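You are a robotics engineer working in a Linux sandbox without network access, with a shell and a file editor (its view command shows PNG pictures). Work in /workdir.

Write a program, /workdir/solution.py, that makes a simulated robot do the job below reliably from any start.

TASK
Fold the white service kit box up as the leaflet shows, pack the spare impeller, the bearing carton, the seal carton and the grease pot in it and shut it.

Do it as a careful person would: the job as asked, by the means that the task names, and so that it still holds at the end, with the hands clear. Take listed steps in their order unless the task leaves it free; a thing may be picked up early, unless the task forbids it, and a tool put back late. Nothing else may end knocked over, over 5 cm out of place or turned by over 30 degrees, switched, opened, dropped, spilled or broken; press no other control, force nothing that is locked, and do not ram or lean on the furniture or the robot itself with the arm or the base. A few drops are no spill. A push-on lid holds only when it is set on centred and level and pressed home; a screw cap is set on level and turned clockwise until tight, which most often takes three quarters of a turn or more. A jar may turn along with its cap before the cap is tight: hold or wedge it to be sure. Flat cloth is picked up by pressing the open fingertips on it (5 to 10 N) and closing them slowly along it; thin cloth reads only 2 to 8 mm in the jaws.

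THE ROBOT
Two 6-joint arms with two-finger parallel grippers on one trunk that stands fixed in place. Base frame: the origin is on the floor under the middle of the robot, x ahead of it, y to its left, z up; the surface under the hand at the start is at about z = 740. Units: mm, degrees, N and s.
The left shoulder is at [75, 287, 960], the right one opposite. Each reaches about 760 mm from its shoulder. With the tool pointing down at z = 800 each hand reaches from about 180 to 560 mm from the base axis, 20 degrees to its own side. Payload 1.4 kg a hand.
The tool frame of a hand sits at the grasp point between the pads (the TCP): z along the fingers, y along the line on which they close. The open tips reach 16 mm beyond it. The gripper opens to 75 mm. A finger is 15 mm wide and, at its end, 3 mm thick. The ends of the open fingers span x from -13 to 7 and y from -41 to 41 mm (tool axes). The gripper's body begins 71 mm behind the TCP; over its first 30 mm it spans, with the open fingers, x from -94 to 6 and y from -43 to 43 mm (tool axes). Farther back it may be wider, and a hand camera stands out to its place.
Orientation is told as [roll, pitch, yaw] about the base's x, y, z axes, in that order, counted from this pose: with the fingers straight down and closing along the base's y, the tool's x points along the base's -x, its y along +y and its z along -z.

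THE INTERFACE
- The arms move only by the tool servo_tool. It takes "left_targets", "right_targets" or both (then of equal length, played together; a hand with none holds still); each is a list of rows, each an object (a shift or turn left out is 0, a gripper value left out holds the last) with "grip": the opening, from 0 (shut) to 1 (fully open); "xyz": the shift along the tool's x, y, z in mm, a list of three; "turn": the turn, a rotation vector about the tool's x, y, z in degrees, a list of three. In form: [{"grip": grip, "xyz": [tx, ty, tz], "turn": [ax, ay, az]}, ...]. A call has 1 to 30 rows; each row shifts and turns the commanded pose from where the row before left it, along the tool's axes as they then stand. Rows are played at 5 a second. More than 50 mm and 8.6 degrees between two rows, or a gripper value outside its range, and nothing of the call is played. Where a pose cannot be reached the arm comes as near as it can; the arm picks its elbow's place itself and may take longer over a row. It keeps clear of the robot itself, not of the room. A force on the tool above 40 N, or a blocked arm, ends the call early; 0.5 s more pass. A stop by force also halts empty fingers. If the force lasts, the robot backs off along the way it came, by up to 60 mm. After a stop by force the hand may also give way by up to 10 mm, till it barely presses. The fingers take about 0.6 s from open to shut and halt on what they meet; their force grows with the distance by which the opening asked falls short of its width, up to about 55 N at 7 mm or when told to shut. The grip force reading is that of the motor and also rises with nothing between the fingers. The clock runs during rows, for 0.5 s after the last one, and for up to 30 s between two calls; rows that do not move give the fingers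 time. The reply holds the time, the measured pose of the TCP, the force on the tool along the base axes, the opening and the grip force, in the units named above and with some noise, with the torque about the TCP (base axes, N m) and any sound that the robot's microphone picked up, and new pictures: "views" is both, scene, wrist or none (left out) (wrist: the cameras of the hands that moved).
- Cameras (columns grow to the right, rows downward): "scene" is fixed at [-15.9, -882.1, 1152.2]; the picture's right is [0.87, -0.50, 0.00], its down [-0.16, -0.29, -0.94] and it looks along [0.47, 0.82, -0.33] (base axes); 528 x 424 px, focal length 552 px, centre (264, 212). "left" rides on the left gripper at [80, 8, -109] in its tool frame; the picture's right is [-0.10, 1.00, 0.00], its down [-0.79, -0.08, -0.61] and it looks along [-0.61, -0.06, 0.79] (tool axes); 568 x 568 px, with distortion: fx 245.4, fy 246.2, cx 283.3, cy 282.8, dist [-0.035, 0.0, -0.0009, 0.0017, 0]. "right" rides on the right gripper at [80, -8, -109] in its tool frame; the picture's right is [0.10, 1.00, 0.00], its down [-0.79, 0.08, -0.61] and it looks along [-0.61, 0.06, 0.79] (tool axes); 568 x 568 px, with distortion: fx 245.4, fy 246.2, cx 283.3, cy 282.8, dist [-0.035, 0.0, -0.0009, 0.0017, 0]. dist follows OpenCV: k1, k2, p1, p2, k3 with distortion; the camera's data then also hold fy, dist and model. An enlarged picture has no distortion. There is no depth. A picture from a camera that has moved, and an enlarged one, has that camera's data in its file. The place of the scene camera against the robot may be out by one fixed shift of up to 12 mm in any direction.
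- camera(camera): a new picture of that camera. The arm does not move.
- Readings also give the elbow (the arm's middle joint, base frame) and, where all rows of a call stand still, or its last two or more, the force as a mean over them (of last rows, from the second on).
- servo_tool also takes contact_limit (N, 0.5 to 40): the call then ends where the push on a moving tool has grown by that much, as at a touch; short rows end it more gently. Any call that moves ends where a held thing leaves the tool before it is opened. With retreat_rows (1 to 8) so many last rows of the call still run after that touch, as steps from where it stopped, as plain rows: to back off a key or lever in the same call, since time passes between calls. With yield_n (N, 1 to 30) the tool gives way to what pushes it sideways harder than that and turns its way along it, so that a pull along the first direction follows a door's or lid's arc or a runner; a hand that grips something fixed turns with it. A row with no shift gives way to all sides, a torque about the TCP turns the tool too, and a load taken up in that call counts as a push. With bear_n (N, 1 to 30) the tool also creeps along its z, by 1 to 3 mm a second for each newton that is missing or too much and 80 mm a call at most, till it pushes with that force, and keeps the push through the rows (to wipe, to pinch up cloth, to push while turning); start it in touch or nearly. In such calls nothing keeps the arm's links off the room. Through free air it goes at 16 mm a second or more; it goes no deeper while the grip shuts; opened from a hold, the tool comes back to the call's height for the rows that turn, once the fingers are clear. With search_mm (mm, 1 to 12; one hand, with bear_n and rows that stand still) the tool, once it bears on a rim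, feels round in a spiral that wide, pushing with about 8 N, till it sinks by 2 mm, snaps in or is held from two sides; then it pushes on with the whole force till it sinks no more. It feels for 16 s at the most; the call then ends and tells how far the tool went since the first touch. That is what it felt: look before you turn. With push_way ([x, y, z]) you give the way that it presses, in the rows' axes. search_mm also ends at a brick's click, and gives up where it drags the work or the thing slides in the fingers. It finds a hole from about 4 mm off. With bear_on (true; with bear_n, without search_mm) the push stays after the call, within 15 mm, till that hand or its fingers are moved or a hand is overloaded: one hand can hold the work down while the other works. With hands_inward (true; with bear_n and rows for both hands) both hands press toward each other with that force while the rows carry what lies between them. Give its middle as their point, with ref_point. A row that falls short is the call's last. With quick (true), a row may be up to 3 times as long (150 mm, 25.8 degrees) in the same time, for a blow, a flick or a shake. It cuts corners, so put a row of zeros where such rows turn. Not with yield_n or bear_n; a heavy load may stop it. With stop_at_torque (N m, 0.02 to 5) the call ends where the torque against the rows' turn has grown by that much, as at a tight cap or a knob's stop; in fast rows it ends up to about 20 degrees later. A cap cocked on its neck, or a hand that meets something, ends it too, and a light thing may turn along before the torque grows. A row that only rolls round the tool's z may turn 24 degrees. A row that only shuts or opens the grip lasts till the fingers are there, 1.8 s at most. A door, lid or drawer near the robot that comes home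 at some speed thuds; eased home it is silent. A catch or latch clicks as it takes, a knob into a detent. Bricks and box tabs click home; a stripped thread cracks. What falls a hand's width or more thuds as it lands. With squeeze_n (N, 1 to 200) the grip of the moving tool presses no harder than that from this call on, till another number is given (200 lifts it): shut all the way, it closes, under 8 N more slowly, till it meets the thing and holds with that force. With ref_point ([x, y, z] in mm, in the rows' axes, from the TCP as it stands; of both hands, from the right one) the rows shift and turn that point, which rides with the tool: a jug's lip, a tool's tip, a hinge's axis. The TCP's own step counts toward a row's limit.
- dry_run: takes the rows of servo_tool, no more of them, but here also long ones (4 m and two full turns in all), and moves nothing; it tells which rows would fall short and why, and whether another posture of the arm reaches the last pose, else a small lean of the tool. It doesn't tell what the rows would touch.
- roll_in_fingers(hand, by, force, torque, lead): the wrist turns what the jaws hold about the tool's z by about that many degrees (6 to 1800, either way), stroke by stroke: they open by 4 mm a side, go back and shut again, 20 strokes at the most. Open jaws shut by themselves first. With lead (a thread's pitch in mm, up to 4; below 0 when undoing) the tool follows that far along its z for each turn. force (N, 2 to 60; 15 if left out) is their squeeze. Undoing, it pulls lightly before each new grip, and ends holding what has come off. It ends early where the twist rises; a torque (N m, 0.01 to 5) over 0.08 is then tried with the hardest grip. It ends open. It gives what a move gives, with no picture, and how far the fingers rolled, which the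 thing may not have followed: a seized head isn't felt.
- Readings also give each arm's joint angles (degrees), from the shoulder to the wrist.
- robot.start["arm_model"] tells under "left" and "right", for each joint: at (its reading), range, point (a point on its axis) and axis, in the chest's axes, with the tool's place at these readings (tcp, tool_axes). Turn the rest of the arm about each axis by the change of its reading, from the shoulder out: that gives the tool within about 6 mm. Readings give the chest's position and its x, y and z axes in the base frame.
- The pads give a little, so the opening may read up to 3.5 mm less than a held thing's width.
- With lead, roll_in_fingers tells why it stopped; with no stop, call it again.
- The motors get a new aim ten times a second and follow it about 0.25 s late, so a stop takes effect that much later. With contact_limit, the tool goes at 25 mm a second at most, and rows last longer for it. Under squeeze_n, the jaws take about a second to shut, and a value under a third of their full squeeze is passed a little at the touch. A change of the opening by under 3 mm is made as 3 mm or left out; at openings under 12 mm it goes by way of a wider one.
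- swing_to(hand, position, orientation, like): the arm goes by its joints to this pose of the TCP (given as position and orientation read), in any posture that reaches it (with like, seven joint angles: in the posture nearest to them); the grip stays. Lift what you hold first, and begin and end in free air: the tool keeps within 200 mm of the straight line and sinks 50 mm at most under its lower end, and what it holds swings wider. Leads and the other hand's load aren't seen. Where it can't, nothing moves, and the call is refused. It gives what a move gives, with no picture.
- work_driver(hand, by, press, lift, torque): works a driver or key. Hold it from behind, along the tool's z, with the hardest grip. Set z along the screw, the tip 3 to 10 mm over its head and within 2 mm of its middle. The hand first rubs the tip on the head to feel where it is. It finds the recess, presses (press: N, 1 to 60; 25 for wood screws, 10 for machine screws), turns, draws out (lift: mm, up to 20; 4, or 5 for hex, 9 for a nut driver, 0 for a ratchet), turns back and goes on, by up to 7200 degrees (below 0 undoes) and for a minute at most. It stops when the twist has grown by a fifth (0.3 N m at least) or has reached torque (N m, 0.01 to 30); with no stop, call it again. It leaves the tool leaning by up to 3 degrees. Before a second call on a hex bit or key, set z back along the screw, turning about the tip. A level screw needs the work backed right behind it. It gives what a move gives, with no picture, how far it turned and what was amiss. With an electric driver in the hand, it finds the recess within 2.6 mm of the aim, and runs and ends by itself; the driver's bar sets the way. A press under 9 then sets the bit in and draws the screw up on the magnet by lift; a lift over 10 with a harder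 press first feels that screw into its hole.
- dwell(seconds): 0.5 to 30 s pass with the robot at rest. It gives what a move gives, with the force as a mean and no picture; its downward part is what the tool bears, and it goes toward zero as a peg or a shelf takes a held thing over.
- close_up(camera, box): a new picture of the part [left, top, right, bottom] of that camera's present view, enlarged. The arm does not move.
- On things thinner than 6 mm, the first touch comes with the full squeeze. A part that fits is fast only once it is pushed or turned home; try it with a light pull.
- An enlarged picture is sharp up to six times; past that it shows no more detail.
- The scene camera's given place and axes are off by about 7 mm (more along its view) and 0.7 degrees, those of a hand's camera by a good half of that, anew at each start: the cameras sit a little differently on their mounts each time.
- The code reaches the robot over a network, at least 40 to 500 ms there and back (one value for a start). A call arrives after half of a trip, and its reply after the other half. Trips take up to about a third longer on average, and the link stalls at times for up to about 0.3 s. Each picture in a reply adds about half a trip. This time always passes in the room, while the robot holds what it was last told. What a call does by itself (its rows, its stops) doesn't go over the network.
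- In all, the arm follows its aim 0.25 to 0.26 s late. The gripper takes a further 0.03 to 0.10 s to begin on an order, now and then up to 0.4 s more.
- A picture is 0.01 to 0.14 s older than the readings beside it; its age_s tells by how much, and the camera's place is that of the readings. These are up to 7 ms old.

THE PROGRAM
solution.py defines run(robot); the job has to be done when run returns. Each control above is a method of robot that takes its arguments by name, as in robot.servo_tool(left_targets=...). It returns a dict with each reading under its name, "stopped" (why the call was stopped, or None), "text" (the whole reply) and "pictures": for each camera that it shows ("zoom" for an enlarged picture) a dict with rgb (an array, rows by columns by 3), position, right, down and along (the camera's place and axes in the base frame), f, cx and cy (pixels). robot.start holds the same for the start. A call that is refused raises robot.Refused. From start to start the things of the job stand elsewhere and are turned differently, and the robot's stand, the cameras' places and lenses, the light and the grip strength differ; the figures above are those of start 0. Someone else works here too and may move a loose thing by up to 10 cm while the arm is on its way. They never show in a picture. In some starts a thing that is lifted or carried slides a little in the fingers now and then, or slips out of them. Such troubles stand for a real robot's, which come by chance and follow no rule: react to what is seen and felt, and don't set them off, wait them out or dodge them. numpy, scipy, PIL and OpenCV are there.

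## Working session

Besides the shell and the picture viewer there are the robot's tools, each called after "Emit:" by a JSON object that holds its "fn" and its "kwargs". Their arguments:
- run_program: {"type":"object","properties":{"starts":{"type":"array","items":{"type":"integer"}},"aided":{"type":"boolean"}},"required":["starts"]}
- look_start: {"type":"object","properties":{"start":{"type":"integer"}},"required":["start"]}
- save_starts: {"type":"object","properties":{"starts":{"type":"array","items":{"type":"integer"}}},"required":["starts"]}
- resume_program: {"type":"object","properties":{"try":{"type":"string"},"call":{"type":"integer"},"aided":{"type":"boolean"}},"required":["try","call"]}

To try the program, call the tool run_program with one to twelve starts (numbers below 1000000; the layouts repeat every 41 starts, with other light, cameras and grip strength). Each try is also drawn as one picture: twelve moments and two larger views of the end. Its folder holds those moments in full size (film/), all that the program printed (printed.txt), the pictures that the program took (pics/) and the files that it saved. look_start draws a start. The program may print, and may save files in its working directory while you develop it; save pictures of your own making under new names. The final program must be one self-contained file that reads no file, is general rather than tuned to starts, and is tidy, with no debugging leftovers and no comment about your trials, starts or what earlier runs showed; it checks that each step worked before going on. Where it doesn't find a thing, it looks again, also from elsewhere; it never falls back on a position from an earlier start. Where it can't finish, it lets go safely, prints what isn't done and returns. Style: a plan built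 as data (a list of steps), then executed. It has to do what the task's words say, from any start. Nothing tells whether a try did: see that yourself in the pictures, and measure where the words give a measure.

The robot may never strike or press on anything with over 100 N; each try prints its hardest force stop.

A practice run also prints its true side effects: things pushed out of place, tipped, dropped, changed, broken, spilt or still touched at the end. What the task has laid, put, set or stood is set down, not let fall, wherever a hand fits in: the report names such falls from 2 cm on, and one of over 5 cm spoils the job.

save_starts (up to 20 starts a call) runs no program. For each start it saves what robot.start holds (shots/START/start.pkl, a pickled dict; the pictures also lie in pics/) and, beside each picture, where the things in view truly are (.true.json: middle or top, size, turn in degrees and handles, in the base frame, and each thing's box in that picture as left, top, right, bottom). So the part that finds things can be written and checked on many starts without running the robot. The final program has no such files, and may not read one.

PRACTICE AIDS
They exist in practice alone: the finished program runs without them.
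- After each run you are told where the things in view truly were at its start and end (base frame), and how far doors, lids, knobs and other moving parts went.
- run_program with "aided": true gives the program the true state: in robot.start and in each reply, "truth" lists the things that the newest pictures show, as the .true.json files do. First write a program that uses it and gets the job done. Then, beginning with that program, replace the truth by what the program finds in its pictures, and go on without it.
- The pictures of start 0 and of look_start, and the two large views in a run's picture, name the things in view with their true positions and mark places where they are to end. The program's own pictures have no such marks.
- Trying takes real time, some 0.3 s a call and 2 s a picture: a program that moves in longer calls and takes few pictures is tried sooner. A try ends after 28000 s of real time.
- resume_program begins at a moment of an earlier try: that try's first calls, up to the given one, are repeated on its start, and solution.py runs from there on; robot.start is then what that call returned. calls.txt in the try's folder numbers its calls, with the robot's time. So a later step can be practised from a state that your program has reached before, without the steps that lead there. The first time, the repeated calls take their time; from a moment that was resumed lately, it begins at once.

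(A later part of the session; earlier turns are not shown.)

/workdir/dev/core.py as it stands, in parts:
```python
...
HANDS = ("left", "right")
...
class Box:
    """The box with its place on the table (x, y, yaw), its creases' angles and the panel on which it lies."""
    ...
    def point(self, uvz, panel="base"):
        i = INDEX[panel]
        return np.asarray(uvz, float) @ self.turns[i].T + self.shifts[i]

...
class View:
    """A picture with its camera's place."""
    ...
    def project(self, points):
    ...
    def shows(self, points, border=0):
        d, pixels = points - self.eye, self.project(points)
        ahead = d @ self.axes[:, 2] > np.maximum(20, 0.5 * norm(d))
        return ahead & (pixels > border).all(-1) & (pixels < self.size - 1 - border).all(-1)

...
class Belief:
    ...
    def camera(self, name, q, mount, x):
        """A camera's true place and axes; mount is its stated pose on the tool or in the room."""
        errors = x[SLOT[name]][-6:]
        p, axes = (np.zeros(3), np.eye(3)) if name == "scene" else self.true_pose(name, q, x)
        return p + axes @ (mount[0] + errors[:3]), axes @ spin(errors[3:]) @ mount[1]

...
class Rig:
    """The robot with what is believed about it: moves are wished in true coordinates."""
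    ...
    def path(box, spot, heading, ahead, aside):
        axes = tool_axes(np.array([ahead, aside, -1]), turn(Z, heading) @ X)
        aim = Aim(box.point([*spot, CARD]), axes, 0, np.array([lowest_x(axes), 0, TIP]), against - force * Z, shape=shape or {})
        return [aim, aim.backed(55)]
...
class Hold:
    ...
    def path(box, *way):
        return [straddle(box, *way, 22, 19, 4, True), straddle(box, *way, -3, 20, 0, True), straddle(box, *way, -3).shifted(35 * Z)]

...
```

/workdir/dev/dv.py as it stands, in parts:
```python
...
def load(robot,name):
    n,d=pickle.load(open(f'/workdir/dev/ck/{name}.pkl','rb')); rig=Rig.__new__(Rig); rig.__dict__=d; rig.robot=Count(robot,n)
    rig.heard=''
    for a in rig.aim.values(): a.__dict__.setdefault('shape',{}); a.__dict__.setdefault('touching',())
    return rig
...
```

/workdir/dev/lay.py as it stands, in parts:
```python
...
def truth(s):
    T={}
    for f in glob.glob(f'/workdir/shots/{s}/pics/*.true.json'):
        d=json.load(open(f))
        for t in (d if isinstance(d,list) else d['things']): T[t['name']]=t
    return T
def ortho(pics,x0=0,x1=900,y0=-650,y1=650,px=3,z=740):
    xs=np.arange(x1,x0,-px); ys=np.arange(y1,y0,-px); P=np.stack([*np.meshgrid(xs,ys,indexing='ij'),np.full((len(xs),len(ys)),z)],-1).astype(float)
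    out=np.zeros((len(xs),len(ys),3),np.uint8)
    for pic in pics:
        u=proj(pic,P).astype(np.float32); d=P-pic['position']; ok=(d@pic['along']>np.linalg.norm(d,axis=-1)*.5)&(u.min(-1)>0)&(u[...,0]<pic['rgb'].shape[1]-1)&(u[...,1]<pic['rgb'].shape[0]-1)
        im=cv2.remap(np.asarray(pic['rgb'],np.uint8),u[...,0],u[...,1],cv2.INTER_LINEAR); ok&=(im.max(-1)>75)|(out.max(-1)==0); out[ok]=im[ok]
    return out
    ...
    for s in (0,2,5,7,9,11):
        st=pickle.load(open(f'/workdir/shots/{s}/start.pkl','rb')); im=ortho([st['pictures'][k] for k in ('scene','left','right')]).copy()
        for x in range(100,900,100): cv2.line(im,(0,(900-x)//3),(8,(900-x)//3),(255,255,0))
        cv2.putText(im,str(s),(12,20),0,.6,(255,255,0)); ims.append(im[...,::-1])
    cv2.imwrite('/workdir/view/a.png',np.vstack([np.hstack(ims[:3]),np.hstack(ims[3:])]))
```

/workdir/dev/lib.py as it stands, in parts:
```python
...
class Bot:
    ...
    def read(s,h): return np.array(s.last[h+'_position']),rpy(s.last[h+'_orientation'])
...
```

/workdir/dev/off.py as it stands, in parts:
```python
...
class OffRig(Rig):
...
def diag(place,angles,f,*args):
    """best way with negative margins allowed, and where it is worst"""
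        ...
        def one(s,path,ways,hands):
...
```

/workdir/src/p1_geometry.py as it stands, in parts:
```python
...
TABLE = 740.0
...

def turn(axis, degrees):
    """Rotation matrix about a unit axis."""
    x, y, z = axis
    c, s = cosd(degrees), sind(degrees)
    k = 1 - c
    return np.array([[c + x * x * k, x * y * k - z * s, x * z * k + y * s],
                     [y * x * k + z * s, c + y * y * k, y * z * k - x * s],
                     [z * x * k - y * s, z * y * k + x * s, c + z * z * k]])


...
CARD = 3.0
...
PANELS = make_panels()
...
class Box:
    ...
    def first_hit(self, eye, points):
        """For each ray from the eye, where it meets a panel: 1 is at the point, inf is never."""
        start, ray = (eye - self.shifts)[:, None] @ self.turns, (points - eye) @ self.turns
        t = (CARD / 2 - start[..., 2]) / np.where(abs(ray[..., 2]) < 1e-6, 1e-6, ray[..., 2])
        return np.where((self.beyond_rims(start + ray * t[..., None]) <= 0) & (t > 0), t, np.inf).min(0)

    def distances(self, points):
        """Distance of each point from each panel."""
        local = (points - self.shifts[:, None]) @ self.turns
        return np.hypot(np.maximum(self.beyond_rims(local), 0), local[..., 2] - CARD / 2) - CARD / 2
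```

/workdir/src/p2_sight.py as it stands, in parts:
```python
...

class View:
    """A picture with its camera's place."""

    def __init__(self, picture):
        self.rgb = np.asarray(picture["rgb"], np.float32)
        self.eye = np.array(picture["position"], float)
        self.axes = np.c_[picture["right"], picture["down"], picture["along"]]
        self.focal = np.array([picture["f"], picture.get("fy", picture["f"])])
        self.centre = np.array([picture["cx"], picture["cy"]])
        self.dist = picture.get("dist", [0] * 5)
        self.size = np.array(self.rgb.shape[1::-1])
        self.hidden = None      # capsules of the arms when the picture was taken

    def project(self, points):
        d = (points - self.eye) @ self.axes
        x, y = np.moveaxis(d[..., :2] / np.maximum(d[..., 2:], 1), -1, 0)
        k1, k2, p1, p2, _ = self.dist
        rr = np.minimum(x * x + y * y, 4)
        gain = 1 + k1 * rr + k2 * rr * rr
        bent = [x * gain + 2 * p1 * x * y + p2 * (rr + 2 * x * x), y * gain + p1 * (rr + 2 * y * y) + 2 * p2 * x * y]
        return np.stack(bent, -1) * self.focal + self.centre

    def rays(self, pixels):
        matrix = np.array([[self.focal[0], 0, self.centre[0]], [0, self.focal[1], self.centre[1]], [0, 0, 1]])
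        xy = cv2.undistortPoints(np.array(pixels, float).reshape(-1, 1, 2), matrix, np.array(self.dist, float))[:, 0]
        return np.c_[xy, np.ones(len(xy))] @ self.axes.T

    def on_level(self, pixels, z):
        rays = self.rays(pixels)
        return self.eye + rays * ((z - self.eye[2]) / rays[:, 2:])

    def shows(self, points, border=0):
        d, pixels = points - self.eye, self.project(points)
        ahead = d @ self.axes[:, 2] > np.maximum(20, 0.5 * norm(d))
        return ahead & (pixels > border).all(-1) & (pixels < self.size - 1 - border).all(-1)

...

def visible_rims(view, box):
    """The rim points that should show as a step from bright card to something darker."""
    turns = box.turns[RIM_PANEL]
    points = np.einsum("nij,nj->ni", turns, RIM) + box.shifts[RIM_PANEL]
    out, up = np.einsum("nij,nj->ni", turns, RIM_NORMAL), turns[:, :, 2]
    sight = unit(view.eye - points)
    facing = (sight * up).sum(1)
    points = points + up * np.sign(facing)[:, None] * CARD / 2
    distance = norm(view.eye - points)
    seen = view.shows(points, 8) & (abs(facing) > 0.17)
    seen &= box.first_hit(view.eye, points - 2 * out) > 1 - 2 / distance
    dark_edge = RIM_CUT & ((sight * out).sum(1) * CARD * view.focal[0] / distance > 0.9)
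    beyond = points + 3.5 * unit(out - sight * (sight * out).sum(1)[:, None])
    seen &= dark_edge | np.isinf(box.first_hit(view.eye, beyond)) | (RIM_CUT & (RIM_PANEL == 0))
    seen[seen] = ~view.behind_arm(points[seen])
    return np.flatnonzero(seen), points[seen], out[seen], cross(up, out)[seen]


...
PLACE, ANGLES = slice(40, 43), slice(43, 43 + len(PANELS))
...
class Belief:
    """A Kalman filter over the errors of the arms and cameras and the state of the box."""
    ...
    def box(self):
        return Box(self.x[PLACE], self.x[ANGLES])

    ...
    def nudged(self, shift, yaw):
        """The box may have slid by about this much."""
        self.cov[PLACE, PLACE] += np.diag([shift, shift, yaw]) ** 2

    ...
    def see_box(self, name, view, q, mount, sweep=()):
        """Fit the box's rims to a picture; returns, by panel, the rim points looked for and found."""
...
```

```bash
cd /workdir; cat > dev/u1.py <<'E'
from lay import *
import collections
C=collections.Counter()
for s in range(40):
    T=truth(s); C.update(n for n in T if not n.startswith('white service kit box '))
    b=T['white service kit box']; o=f"{s} B{int(b['centre'][0])},{int(b['centre'][1])},{int(b['yaw']%360)}"
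    for n,t in sorted(T.items()):
        if not n.startswith('white s') and 'centre' in t: o+=f" {n[:3]}{int(t['centre'][0])},{int(t['centre'][1])}"
    print(o)
print(C)
for n,t in truth(0).items():
    if not n.startswith('white service kit box '): print(t)
E
python3 dev/u1.py; cat dev/lg; cat dev/ls; cat dev/build.py
```

```text
0 B428,18,185 bea424,270 gre302,-366 sea508,-498 spa639,179
1 B303,37,160 bea402,371 gre491,-368 sea394,-254 spa312,327
2 B347,-36,356 bea529,403 gre576,-304 sea370,-483 spa278,384
3 B457,82,128 bea406,441 gre629,-109 sea560,-317 spa501,423
4 B507,15,339 bea444,457 gre479,-410 sea395,-246 spa630,474
5 B434,-55,181 bea301,314 gre529,-462 sea235,-425 spa476,215
6 B405,146,161 bea663,285 gre435,-305 sea286,-243 spa472,438
7 B400,70,209 bea685,239 gre580,-478 sea596,-380 spa371,379
8 B479,188,182 bea635,452 gre584,-229 sea363,-293 spa293,406
9 B279,80,161 bea294,429 gre458,-271 sea505,-390 spa522,451
10 B537,98,190 bea607,359 gre481,-371 sea410,-272 spa498,389
11 B368,-59,167 bea398,228 gre454,-420 sea252,-504 spa573,204
12 B493,14,175 bea490,362 gre706,-292 sea587,-373 spa663,334
13 B442,-117,173 bea645,295 gre685,-310 sea534,-567 spa489,325
14 B460,13,191 bea620,283 gre341,-362 sea593,-372 spa481,412
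15 B496,25,146 bea376,387 gre551,-245 sea672,-128 spa652,462
16 B463,70,191 bea442,455 gre690,-157 sea660,-323 spa576,346
17 B495,155,165 bea459,466 gre405,-334 sea783,-175 spa669,476
18 B482,8,181 bea502,305 gre475,-528 sea605,-459 spa295,215
19 B507,74,189 bea683,306 gre607,-314 sea603,-396 spa546,373
20 B311,-22,183 bea393,259 gre295,-496 sea593,-341 spa272,350
21 B455,115,178 bea411,358 gre430,-341 sea414,-418 spa594,342
22 B435,94,147 bea343,387 gre606,-367 sea440,-268 spa540,331
23 B520,30,4 bea453,406 gre369,-182 sea585,-280 spa552,481
24 B445,14,195 bea431,265 gre669,-517 sea671,-366 spa597,208
25 B447,-72,179 bea430,305 gre676,-432 sea478,-496 spa555,248
26 B460,41,174 bea259,420 gre389,-386 sea663,-337 spa427,385
27 B363,-40,149 bea326,264 gre546,-217 sea560,-447 spa333,351
28 B422,-38,176 bea458,341 gre649,-327 sea446,-508 spa314,265
29 B434,29,15 bea308,416 gre429,-305 sea618,-248 spa613,423
30 B425,-117,5 bea613,284 gre506,-391 sea614,-419 spa514,319
31 B380,-19,160 bea339,342 gre450,-475 sea533,-446 spa527,243
32 B359,-86,10 bea475,395 gre283,-484 sea357,-470 spa505,233
33 B507,124,161 bea322,339 gre479,-430 sea513,-251 spa503,443
34 B416,52,143 bea214,363 gre567,-391 sea358,-358 spa481,323
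35 B405,153,142 bea447,399 gre513,-141 sea352,-220 spa560,427
36 B502,-59,149 bea461,240 gre663,-317 sea645,-524 spa641,172
37 B316,30,190 bea312,330 gre247,-363 sea378,-448 spa550,205
38 B391,-161,349 bea282,250 gre544,-425 sea412,-440 spa382,307
39 B362,41,175 bea623,296 gre486,-484 sea351,-364 spa386,339
Counter({'white service kit box': 40, 'spare impeller': 40, 'bearing carton': 40, 'seal carton': 40, 'grease pot': 40})
{'name': 'white service kit box', 'centre': [428.0, 18.0, 741.0], 'size': [193.0, 173.0, 3.0], 'yaw': -175.0, 'tilt': 0, 'foot_top_z': [740.0, 743.0], 'box': [190, 211, 312, 315]}
{'name': 'spare impeller', 'centre': [639.0, 179.0, 749.0], 'size': [54.0, 54.0, 18.0], 'yaw': 109.0, 'tilt': 0, 'foot_top_z': [740.0, 758.0], 'box': [334, 328, 357, 349]}
{'name': 'bearing carton', 'centre': [424.0, 270.0, 748.0], 'size': [50.0, 50.0, 17.0], 'yaw': -92.0, 'tilt': 0, 'foot_top_z': [740.0, 757.0], 'box': [382, 236, 420, 270]}
{'name': 'seal carton', 'centre': [508.0, -498.0, 749.0], 'size': [42.0, 42.0, 19.0], 'yaw': -111.0, 'tilt': 0, 'foot_top_z': [740.0, 759.0], 'box': [35, 318, 65, 339]}
{'name': 'grease pot', 'centre': [302.0, -366.0, 749.0], 'size': [45.0, 45.0, 18.0], 'yaw': -155.0, 'tilt': 0, 'foot_top_z': [740.0, 758.0], 'box': [10, 229, 46, 257]}
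#!/bin/bash
# usage: lg [run prefix] ; prints log without travel lines
d=$(ls -d /workdir/runs/${1:-0}* | tail -1); grep -v " travel " $d/log.txt
#!/bin/bash
/workdir/dev/lg $1 | grep -v -E " (drag|land|__exit__) " | sed -E 's/^([0-9]+) [a-z_<>]+ /\1 /; s/ r-?[0-9]+,-?[0-9]+,-?[0-9]+//' | cut -c1-130
import glob,sys
def source(): return ''.join(open(f).read() for f in sorted(glob.glob('/workdir/src/p*.py')))
if __name__=='__main__':
    open('/workdir/dev/core.py','w').write(source())
```

View /workdir/start0/pics/000_scene.png

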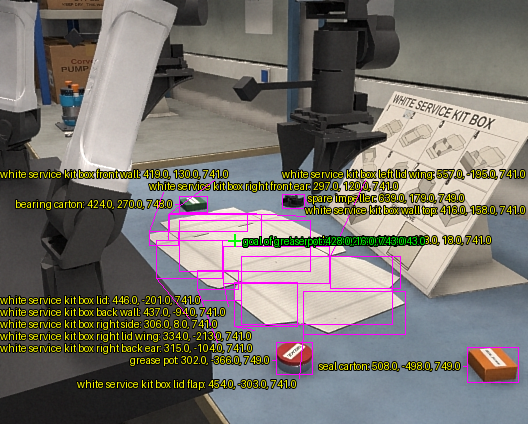

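```bash
cd /workdir; cat > dev/u2.py <<'E'
from lay import *
ims=[]
for s in map(int,sys.argv[1:]):
    st=pickle.load(open(f'/workdir/shots/{s}/start.pkl','rb')); im=ortho([st['pictures'][k] for k in ('scene','left','right')],x0=100,x1=900,y0=-700,y1=700,px=4).copy()
    for x in range(200,900,100): cv2.line(im,(0,(900-x)//4),(6,(900-x)//4),(255,255,0))
    for y in range(-600,700,100): cv2.line(im,((700-y)//4,194),((700-y)//4,200),(255,255,0))
    cv2.rectangle(im,((700-234)//4,(900-563)//4),((700+305)//4,(900-238)//4),(255,0,255))
    cv2.putText(im,str(s),(12,20),0,.6,(255,255,0)); ims.append(im[...,::-1])
cv2.imwrite('/workdir/view/a.png',np.vstack([np.hstack(ims[i:i+4]) for i in range(0,len(ims),4)]))
E
python3 dev/u2.py 1 4 6 9 10 13 15 17 20 23 24 32 34 36 37 38
```

```text
(no output)
```

View /workdir/view/a.png

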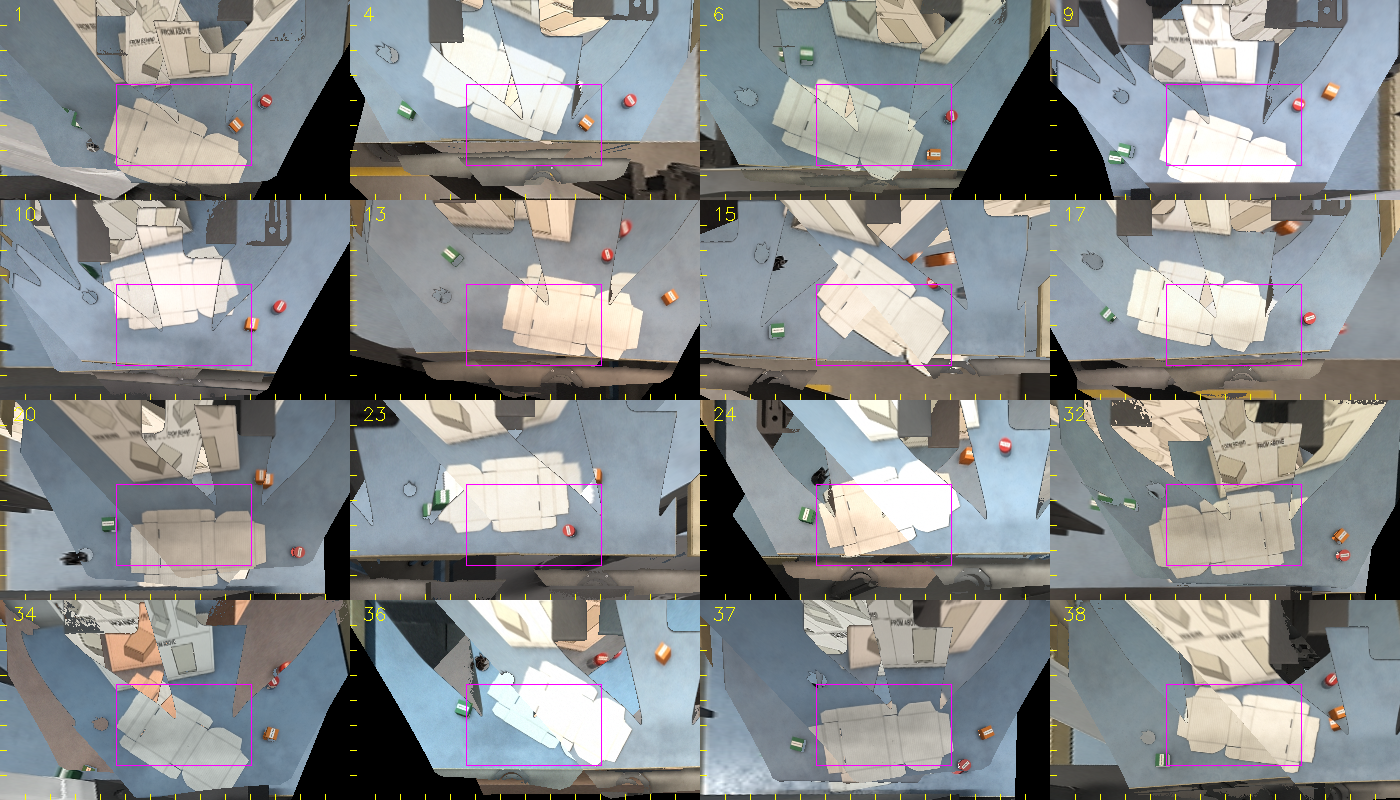

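```bash
cd /workdir
cat > dev/u3.py <<'E'
from lay import truth
from core import *
import pickle
np.set_printoptions(precision=2,suppress=True,linewidth=170)
R={}
for s in range(40):
    st=pickle.load(open(f'/workdir/shots/{s}/start.pkl','rb')); T=truth(s); b=T['white service kit box']; B=Box([*b['centre'][:2],b['yaw']],[0]*15)
    for k in ('scene','left','right'):
        v=View(st['pictures'][k])
        def col(P):
            P=P[v.shows(P,2)]; u=v.project(P).round().astype(int); c=v.rgb[u[:,1],u[:,0]]; return c[c.max(1)>60]
        g=np.array([(u,w,3) for u in range(-80,81,10) for w in range(-150,300,10)]); c=col(B.point(g))
        G=np.array([(x,y,740.) for x in range(340,700,10) for y in range(-500,500,10)]); t=col(G)
        if len(c)<50: continue
        bl=np.log((t[:,2]+1)/(t[:,0]+1)); t=t[(bl>np.percentile(bl,70))&(bl<np.percentile(bl,95))]
        c=np.median(c,0); t=np.median(t,0)
        R.setdefault(k,[]).append([np.log(t[2]/t[0]),np.log(t[1]**2/t[0]/t[2]),np.log(c[2]/c[0])-np.log(t[2]/t[0]),c[0]/t[0],t[0],c[0]])
for k,r in R.items(): print(k,len(r)); print(np.percentile(r,[0,10,50,90,100],axis=0))
print([[int(c) for c in pickle.load(open(f'/workdir/shots/{s}/start.pkl','rb'))[h+'_position']] for s in range(8) for h in HANDS])
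E
cd dev; python3 u3.py; cd ..; python3 - <<'E'
import cv2,numpy as np,pickle
ims=[]
for s,k in ((4,'left'),(32,'right'),(13,'right'),(34,'left'),(17,'right'),(24,'left')):
    ims.append(cv2.resize(np.asarray(pickle.load(open(f'/workdir/shots/{s}/start.pkl','rb'))['pictures'][k]['rgb'],np.uint8)[...,::-1],(440,440)))
cv2.imwrite('view/a.png',np.vstack([np.hstack(ims[:3]),np.hstack(ims[3:])]))
E
```

```text
scene 40
[[ -0.03  -0.01  -0.35   1.53 102.   196.  ]
 [  0.08   0.01  -0.33   1.6  114.   203.  ]
 [  0.18   0.03  -0.31   1.71 129.   222.5 ]
 [  0.26   0.07  -0.27   1.84 149.4  254.  ]
 [  0.29   0.12  -0.18   1.93 167.   255.  ]]
left 40
[[ -0.14  -0.05  -0.34   1.41 108.   196.5 ]
 [  0.09   0.    -0.33   1.55 122.4  203.8 ]
 [  0.18   0.03  -0.29   1.67 138.   232.  ]
 [  0.25   0.07  -0.22   1.79 158.5  254.1 ]
 [  0.36   0.11  -0.21   1.83 181.   255.  ]]
right 40
[[ -0.02  -0.02  -0.36   1.42  98.   175.  ]
 [  0.11  -0.01  -0.34   1.53 111.8  189.2 ]
 [  0.18   0.03  -0.29   1.66 139.   234.  ]
 [  0.26   0.06  -0.23   1.83 165.   255.  ]
 [  0.37   0.1   -0.16   1.88 179.   255.  ]]
[[253, 97, 1005], [378, -255, 949], [370, 208, 950], [310, -117, 951], [311, 113, 951], [318, -534, 952], [302, 255, 988], [362, -466, 950], [338, 202, 951], [314, -104, 951], [318, 97, 973], [324, -224, 1010], [306, 242, 951], [267, -41, 951], [327, 518, 949], [358, -164, 949]]
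```

View /workdir/view/a.png

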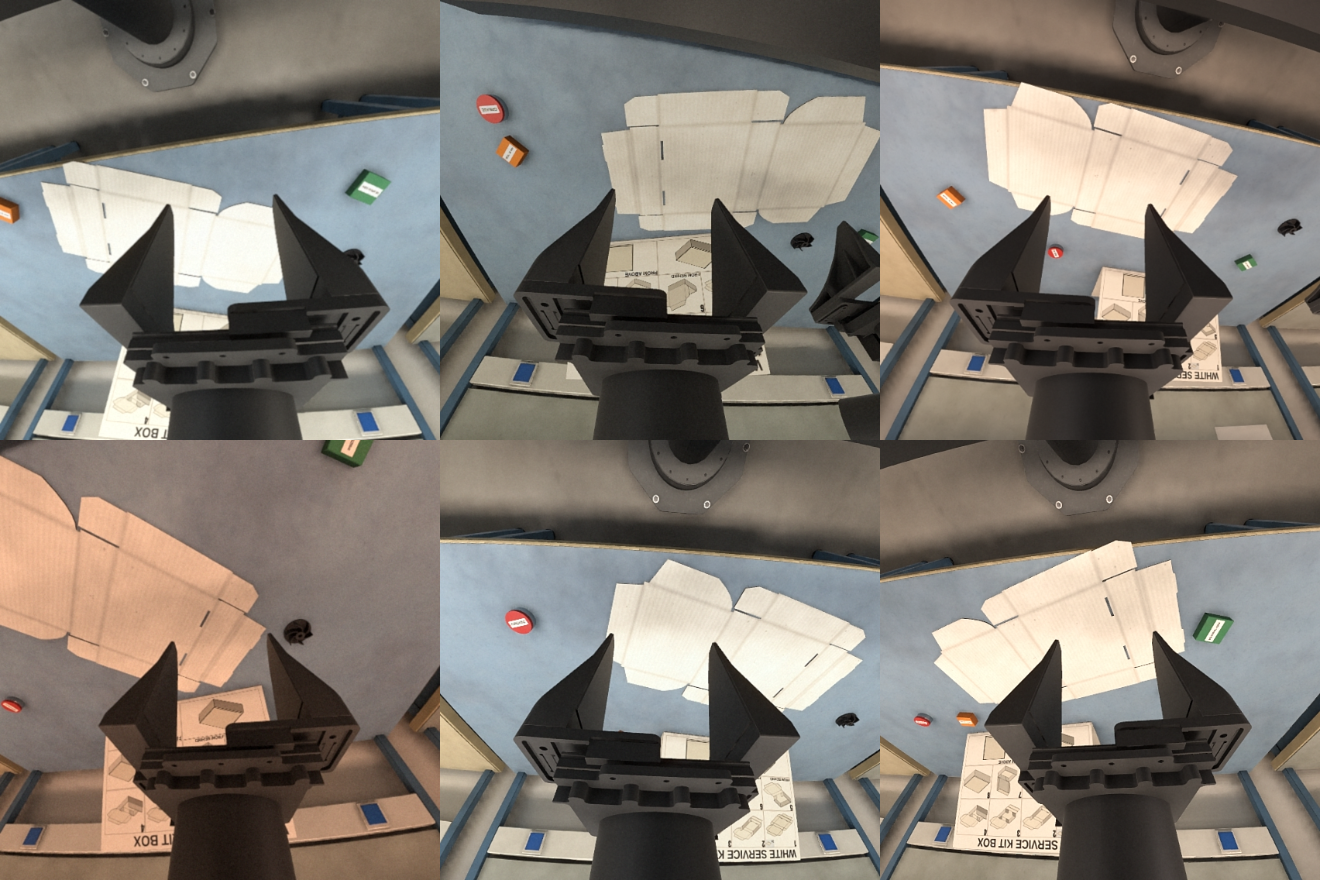

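```bash
cd /workdir/dev; cat > u4.py <<'E'
from lay import truth
from core import *
import pickle
np.set_printoptions(precision=2,suppress=True,linewidth=170)
def chroma(rgb):
    l=np.log(rgb+6); return np.stack([l[...,0]-l[...,1],l[...,2]-l[...,1],l.mean(-1)],-1)
R={}; crops={}
import json
for s in range(40):
    st=pickle.load(open(f'/workdir/shots/{s}/start.pkl','rb'))
    for k in ('scene','left','right'):
        v=View(st['pictures'][k]); d=json.load(open(f'/workdir/shots/{s}/pics/000_{k}.true.json')); d=d if isinstance(d,list) else d['things']
        G=np.array([(x,y,740.) for x in range(340,700,10) for y in range(-500,500,10)]); G=G[v.shows(G,2)]; u=v.project(G).round().astype(int); c=v.rgb[u[:,1],u[:,0]]; c=chroma(c[c.max(1)>80]); bl=c[:,1]-c[:,0]
        t=np.median(c[(bl>np.percentile(bl,70))&(bl<np.percentile(bl,95))],0); C=chroma(cv2.GaussianBlur(v.rgb,(0,0),.8))-t
        near=c[abs(c-t)[:,:2].max(1)<.1]-t
        R.setdefault('table',[]).append(np.r_[near.std(0)[:2],np.percentile(near[:,2],[1,99])])
        for th in d:
            if th['name'].startswith('white'): continue
            l,tp,r,b=th['box']
            if r-l<24 or b-tp<20 or min(l,tp)<2: continue
            w=C[tp+(b-tp)//5:b-(b-tp)//5,l+(r-l)//5:r-(r-l)//5].reshape(-1,3); n=th['name'][:3]
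            key={'spa':-w[:,2],'bea':-w[:,0],'sea':w[:,0],'gre':w[:,0]}[n]; w=w[key>np.median(key)]
            R.setdefault(n,[]).append(np.median(w,0)); m=max(r-l,b-tp)//2+6; cx,cy=(l+r)//2,(tp+b)//2
            if cx>m and cy>m and cx+m<v.size[0] and cy+m<v.size[1]: crops.setdefault(n,[]).append((m,cv2.resize(v.rgb[cy-m:cy+m,cx-m:cx+m,::-1].astype(np.uint8),(150,150),interpolation=cv2.INTER_CUBIC)))
for k,r in R.items(): print(k,len(r)); print(np.percentile(r,[2,10,50,90,98],axis=0).T)
cv2.imwrite('/workdir/view/a.png',np.vstack([np.hstack([c[1] for c in sorted(cs,key=lambda c:-c[0])[:6]]) for cs in crops.values()]))
E
python3 u4.py
```

```text
Traceback (most recent call last):
  File "/workdir/dev/u4.py", line 19, in <module>
    l,tp,r,b=th['box']
             ~~^^^^^^^
KeyError: 'box'
```

View /workdir/view/a.png

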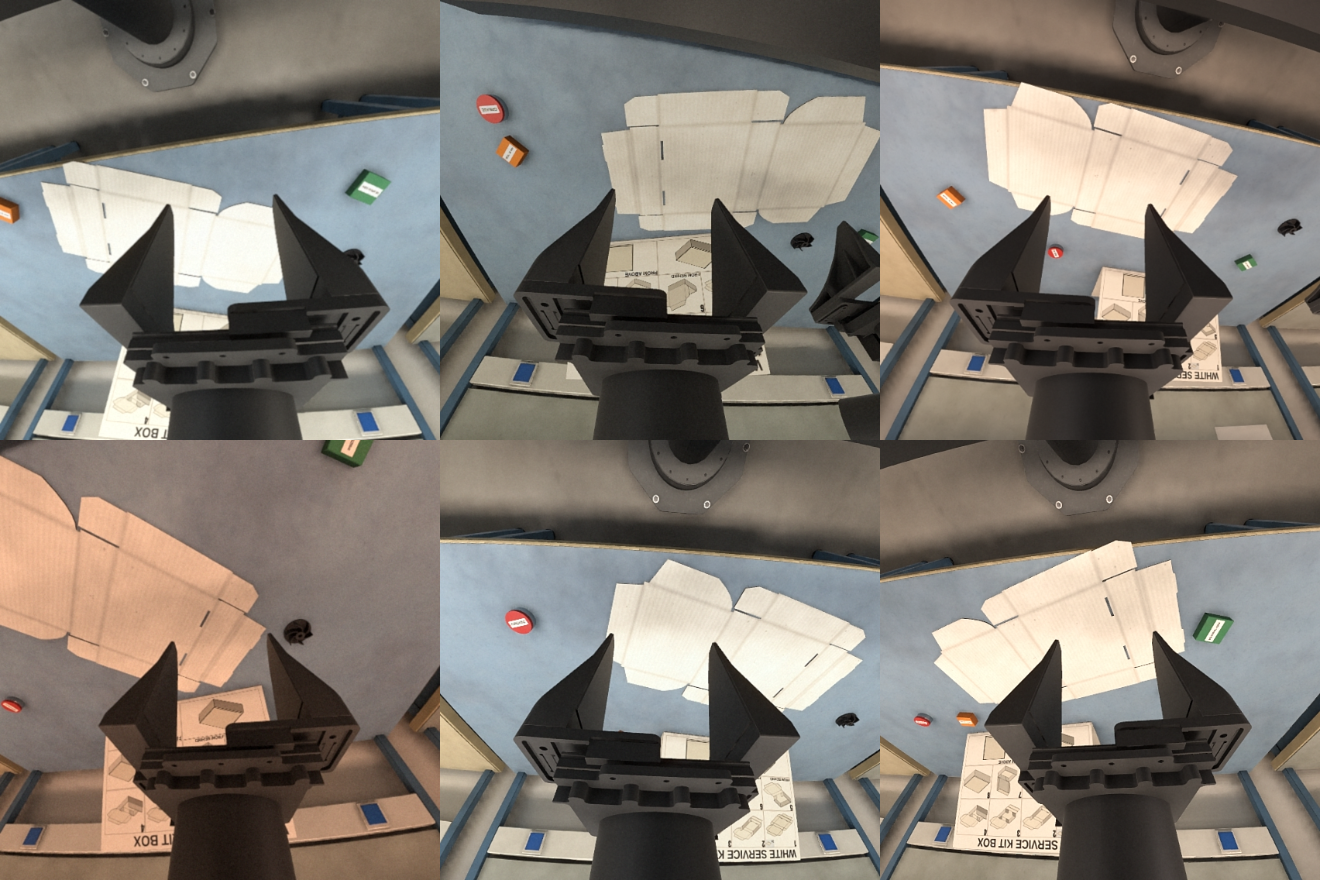

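```bash
cd /workdir/dev; sed -i "s/if th\['name'\].startswith('white'): continue/if th['name'].startswith('white') or 'box' not in th or th['name'].startswith('goal'): continue/" u4.py; python3 u4.py
```

```text
table 120
[[ 0.01  0.01  0.02  0.02  0.04]
 [ 0.01  0.01  0.01  0.02  0.03]
 [-0.53 -0.44 -0.32 -0.23 -0.19]
 [ 0.06  0.06  0.1   0.32  0.39]]
sea 59
[[ 0.54  0.57  0.64  0.68  0.69]
 [-0.85 -0.83 -0.79 -0.71 -0.66]
 [-0.92 -0.79 -0.4  -0.18 -0.13]]
gre 47
[[ 0.79  0.87  1.02  1.12  1.14]
 [-0.17 -0.16 -0.15 -0.13 -0.12]
 [-0.54 -0.51 -0.43 -0.29 -0.11]]
bea 65
[[nan nan nan nan nan]
 [nan nan nan nan nan]
 [nan nan nan nan nan]]
spa 71
[[nan nan nan nan nan]
 [nan nan nan nan nan]
 [nan nan nan nan nan]]
numpy/_core/fromnumeric.py:3860: RuntimeWarning: Mean of empty slice.
  return _methods._mean(a, axis=axis, dtype=dtype,
numpy/_core/_methods.py:144: RuntimeWarning: invalid value encountered in divide
  ret = ret.dtype.type(ret / rcount)
numpy/_core/_methods.py:136: RuntimeWarning: invalid value encountered in divide
  ret = um.true_divide(
```

```bash
cd /workdir/dev; sed -i "s/w\[key>np.median(key)\]/w[key>=np.median(key)]/" u4.py; python3 u4.py 2>&1 | tail -8
```

```text
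bea 65
[[nan nan nan nan nan]
 [nan nan nan nan nan]
 [nan nan nan nan nan]]
spa 71
[[nan nan nan nan nan]
 [nan nan nan nan nan]
 [nan nan nan nan nan]]
```

View /workdir/view/a.png

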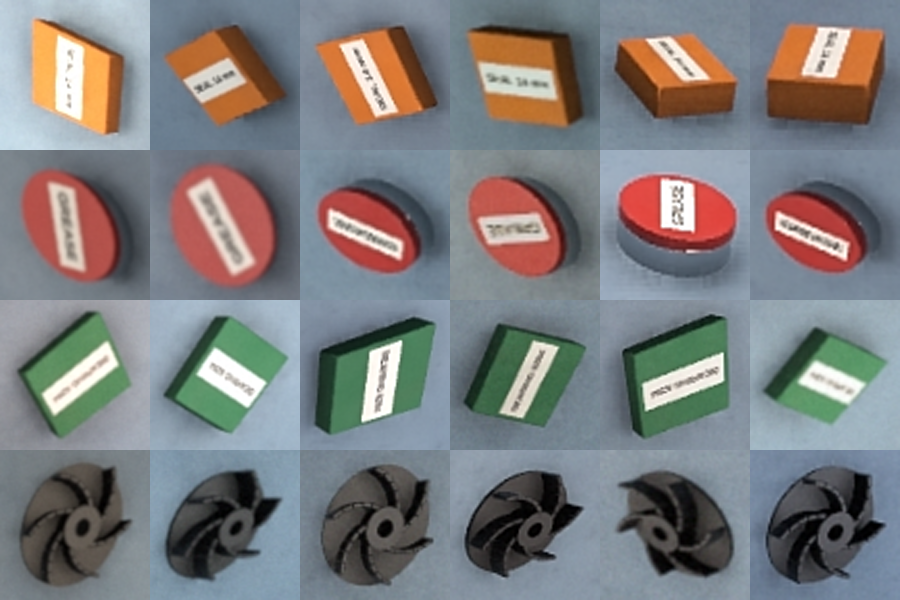

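```bash
cd /workdir; python3 - <<'E'
import re
p='src/p2_sight.py'; s=open(p).read()
s=s.replace('''class View:
    """A picture with its camera's place."""

    def __init__(self, picture):
''','''def tints(rgb):
    """Colours as red against green, blue against green and brightness, in logarithms."""
    red, green, blue = np.moveaxis(np.log(rgb + 6), -1, 0)
    return np.stack([red - green, blue - green, (red + green + blue) / 3], -1)


COLOURS = {     # tests on a pixel's tints, counted from those of the table
    "table": lambda red, blue, light: (abs(red) < 0.08) & (abs(blue) < 0.08) & (abs(light + 0.12) < 0.58),
    "card": lambda red, blue, light: (abs(red - 0.17) < 0.15) & (abs(blue + 0.19) < 0.17) & (red - blue > 0.15) & (light > -0.2),
    "black": lambda red, blue, light: (light + blue - red < -0.75) & (abs(red - 0.1) < 0.25) & (blue > -0.4),
    "green": lambda red, blue, light: (red < -0.2) & (blue < -0.25),
    "orange": lambda red, blue, light: (red > 0.4) & (blue < -0.5),
    "red": lambda red, blue, light: (red > 0.5) & (blue > -0.4)}


class View:
    """A picture with its camera's place."""

    def __init__(self, picture):
''')
s=s.replace('''        self.hidden = None      # capsules of the arms when the picture was taken
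''','''        self.hidden = None      # capsules of the arms when the picture was taken
        self.source = None      # the camera's name, the link angles and the camera's stated mount
        self.table = None       # the table's tints in this camera
        self.masks = {}

    def mask(self, colour):
        if colour not in self.masks:
            shades = tints(cv2.GaussianBlur(self.rgb, (0, 0), 0.8)) - self.table
            self.masks.update({name: test(*np.moveaxis(shades, -1, 0)) for name, test in COLOURS.items()})
        return self.masks[colour]

    def at(self, image, points):
        """An image's values where these points show, and 0 where they don't."""
        pixels = np.clip(self.project(points) + 0.5, 0, self.size - 1).astype(int)
        return image[pixels[..., 1], pixels[..., 0]] * self.shows(points)

    def table_tints(self):
        """The table is the bluest large thing ahead of the robot."""
        points = grid(range(340, 700, 10), range(-500, 500, 10), TABLE)
        rgb = np.stack([self.at(self.rgb[..., k], points).ravel() for k in range(3)], 1)
        shades = tints(rgb[rgb.max(1) > 80])
        blue = shades[:, 1] - shades[:, 0]
        return np.median(shades[(blue >= np.percentile(blue, 70)) & (blue <= np.percentile(blue, 95))], 0)
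''')
s=s.replace('''def visible_rims(view, box):''','''def search_box(views, box, xs, ys, yaws):
    """The place, among these, at which the box's shape covers the most card and the least table."""
    flat = grid(range(-168, 169, 24), range(-216, 370, 24), CARD / 2).reshape(-1, 3)
    gaps = Box((0, 0, 0), 0 * box.angles).distances(flat + TABLE * Z)
    inside = np.array([box.point(p, PANELS[i].name) for p, i in zip(flat, gaps.argmin(0))])[gaps.min(0) < 0]
    around = box.point(grid(range(-180, 181, 20), range(-230, 380, 20), 0).reshape(-1, 3))
    around = around[abs(box.distances(around).min(0) - 20) < 12]
    places = grid(xs, ys, yaws).reshape(-1, 3)
    scores = np.zeros(len(places))
    for view in views:
        evidence = cv2.GaussianBlur(view.mask("card") - view.mask("table").astype(np.float32), (0, 0), 2)
        bare = around[np.isinf(box.first_hit(view.eye, around))]
        local, signs = box.local(np.r_[inside, bare]), np.r_[np.ones(len(inside)), -2 * np.ones(len(bare))]
        for yaw in yaws:
            chosen = places[:, 2] == yaw
            points = local @ turn(Z, yaw).T + (places[chosen] * [1, 1, 0] + TABLE * Z)[:, None]
            scores[chosen] += view.at(evidence, points) @ signs
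    return places[scores.argmax()]


def find_box(views, box, yaws, reach=220):
    """The box's rough place, from a coarse search and a finer one."""
    steps = np.arange(-reach, reach + 1, 20)
    x, y, yaw = search_box(views, box, box.place[0] + steps, box.place[1] + steps, yaws)
    steps = np.arange(-4, 5)
    return search_box(views, box, x + 5 * steps, y + 5 * steps, yaw + 1.5 * steps)


def visible_rims(view, box):''')
open(p,'w').write(s)
p='src/p1_geometry.py'; s=open(p).read()
s=s.replace('''def turn(axis, degrees):''','''def grid(xs, ys, zs):
    """All combinations of these coordinates, as an array with a last axis of three."""
    return np.stack(np.meshgrid(xs, ys, zs, indexing="ij"), -1).squeeze().astype(float)


def turn(axis, degrees):''')
open(p,'w').write(s)
E
python3 dev/build.py; cat > dev/u5.py <<'E'
from lay import truth
from off import *
class FR: pass
def start_rig(s):
    r=FR(); r.start=pickle.load(open(f'/workdir/shots/{s}/start.pkl','rb')); return Rig(r)
if __name__=='__main__':
  for s in range(int(sys.argv[1]),40,2):
    rig=start_rig(s); b=truth(s)['white service kit box']; t0=time.time(); V=[]
    for k in ('left','right','scene'):
        v,q,m=rig.view(k,picture=rig.reply['pictures'][k]); v.table=v.table_tints(); V.append((k,v,q,m))
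    import copy; out=[]
    for base in (180,0):
        B=Box((420,0,base),[0]*15); pl=find_box([v[1] for v in V],B,np.arange(base-66,base+67,6))
        bel=Belief(); bel.x[PLACE]=pl; bel.nudged(15,3); sh=[]
        for k,v,q,m in V:
            r=bel.see_box(k,v,q,m); sh.append(sum(f for l,f in r.values())/sum(l for l,f in r.values()) if r else 0)
        out.append((sum(sh),sh,pl,bel.x[PLACE]))
    out.sort(key=lambda o:-o[0]); T=np.r_[b['centre'][:2],b['yaw']]; e=lambda p:((p-T+180)%360-180).round().astype(int)
    print(s,e(out[0][2]),e(out[0][3]),(100*np.array(out[0][1])).astype(int),(100*np.array(out[1][1])).astype(int),f'{time.time()-t0:.0f}s',flush=True)
E
cd dev; (python3 u5.py 0 > /tmp/a.txt 2>&1 &  python3 u5.py 1 > /tmp/b.txt 2>&1; wait); paste /tmp/a.txt /tmp/b.txt | sed 's/  */ /g'
```

```text
0 [ 2 -3 0] [0 1 0] [83 86 87] [0 0 0] 7s	1 [12 23 0] [-7 -8 0] [89 80 61] [0 0 0] 7s
2 [ 18 -19 1] [-7 -3 0] [89 91 89] [ 0 52 0] 7s	3 [3 8 0] [5 4 0] [92 93 87] [0 0 0] 7s
4 [13 0 2] [-8 -3 0] [81 81 88] [0 0 0] 7s	5 [16 -5 0] [0 1 0] [85 92 92] [0 0 0] 7s
6 [ 5 29 0] [ 1 -1 0] [87 86 89] [0 0 0] 8s	7 [10 10 -4] [-11 2 0] [93 81 90] [41 0 0] 8s
8 [-4 7 1] [3 4 0] [86 78 88] [0 0 0] 8s	9 [-4 -5 6] [ 6 -4 0] [95 65 68] [0 0 0] 7s
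10 [-12 -8 0] [ 5 1 -1] [82 0 86] [0 0 0] 8s	11 [ 2 19 2] [2 2 1] [100 88 75] [53 0 0] 7s
12 [ -3 -34 0] [-1 0 0] [84 76 91] [0 0 0] 7s	13 [18 12 -2] [-2 2 1] [86 88 81] [0 0 0] 7s
14 [15 12 -2] [1 2 0] [72 90 88] [0 0 0] 7s	15 [ -6 -10 4] [-6 5 0] [86 88 91] [50 0 0] 7s
16 [-3 -5 -2] [-1 1 0] [87 81 94] [ 0 41 0] 8s	17 [-5 5 3] [-2 7 0] [83 81 94] [0 0 0] 7s
18 [ 8 27 0] [-3 -2 0] [90 90 86] [0 0 0] 8s	19 [ 8 -4 -6] [ 2 -3 -1] [86 77 91] [ 0 42 0] 8s
20 [-1 22 -2] [4 2 0] [85 90 90] [0 0 0] 8s	21 [ -5 -10 -1] [ 3 -1 0] [87 86 93] [0 0 0] 8s
22 [-10 -14 2] [-8 -1 -1] [90 88 75] [0 0 0] 8s	23 [ 20 -25 2] [ 7 -7 0] [86 90 77] [0 0 0] 8s
24 [ 5 11 -2] [-1 0 0] [87 67 89] [ 0 41 0] 8s	25 [-7 2 0] [ 2 3 -1] [81 87 95] [0 0 0] 8s
26 [-10 9 0] [-7 2 1] [84 85 92] [0 0 0] 8s	27 [-3 5 6] [-3 -1 1] [87 89 78] [0 0 0] 8s
28 [-2 3 0] [-1 2 1] [83 92 90] [0 0 0] 8s	29 [ 6 -4 -3] [-2 -4 0] [87 85 92] [0 0 0] 8s
30 [ -5 -13 -2] [-5 -4 0] [84 90 87] [ 0 42 0] 8s	31 [ 5 -1 -1] [ 4 -1 0] [86 88 94] [0 0 0] 8s
32 [-14 26 -2] [-15 4 1] [84 85 92] [0 0 0] 8s	33 [3 6 2] [-4 1 0] [83 85 88] [0 0 0] 7s
34 [-21 -2 4] [0 2 0] [89 86 77] [0 0 0] 7s	35 [ 0 -23 -4] [6 1 0] [82 78 73] [0 0 0] 7s
36 [-2 14 1] [-8 -1 -1] [86 84 89] [0 0 0] 8s	37 [ 4 5 -1] [-9 1 0] [84 91 89] [0 0 0] 7s
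38 [-16 -14 0] [ 0 -3 -1] [89 90 84] [ 0 40 0] 8s	39 [18 -6 -1] [0 0 0] [87 87 70] [0 0 0] 8s
```

```bash
cd /workdir/dev; cat > u6.py <<'E'
from u5 import *
def surveyed(s):
    f=f'/tmp/sv{s}.pkl'
    import os
    if os.path.exists(f): return pickle.load(open(f,'rb'))
    rig=start_rig(s); b=truth(s)['white service kit box']; V=[]
    bel=rig.belief; bel.x[PLACE]=*b['centre'][:2],b['yaw']; bel.cov[PLACE,PLACE]=np.diag([4,4,.5])
    for k in ('left','right','scene'):
        v,q,m=rig.view(k,picture=rig.reply['pictures'][k]); v.table=v.table_tints(); v.source=k,q,m; V.append(v); bel.see_box(k,v,q,m)
    for v in V: v.eye,v.axes=bel.camera(*v.source,bel.x)
    pickle.dump((bel,V),open(f,'wb')); return bel,V
if __name__=='__main__':
  ims=[]; G=grid(np.arange(950,130,-4),np.arange(680,-680,-4),TABLE)
  for s in map(int,sys.argv[1:]):
    bel,V=surveyed(s); n=sum(v.at(v.mask('table'),G).astype(int) for v in V); im=np.zeros((*n.shape,3),np.uint8); im[...,0]=np.minimum(n*60+80*(n>0),255)
    for c,col in (('black',(255,255,255)),('green',(0,255,0)),('orange',(0,160,255)),('red',(0,0,255))):
        m=sum(v.at(v.mask(c),G+15*Z).astype(int) for v in V); im[(m>(c=='black'))&(n<2)]=col
    for x in range(200,950,100): cv2.line(im,(0,(950-x)//4),(6,(950-x)//4),(255,255,0))
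    for y in range(-600,700,100): cv2.line(im,((680-y)//4,198),((680-y)//4,205),(255,255,0))
    cv2.putText(im,str(s),(12,20),0,.6,(255,255,0)); ims.append(im)
  cv2.imwrite('/workdir/view/a.png',np.vstack([np.hstack(ims[i:i+4]) for i in range(0,len(ims),4)]))
E
python3 u6.py 0 1 4 9 13 15 17 20 32 34 36 38
```

```text
(no output)
```

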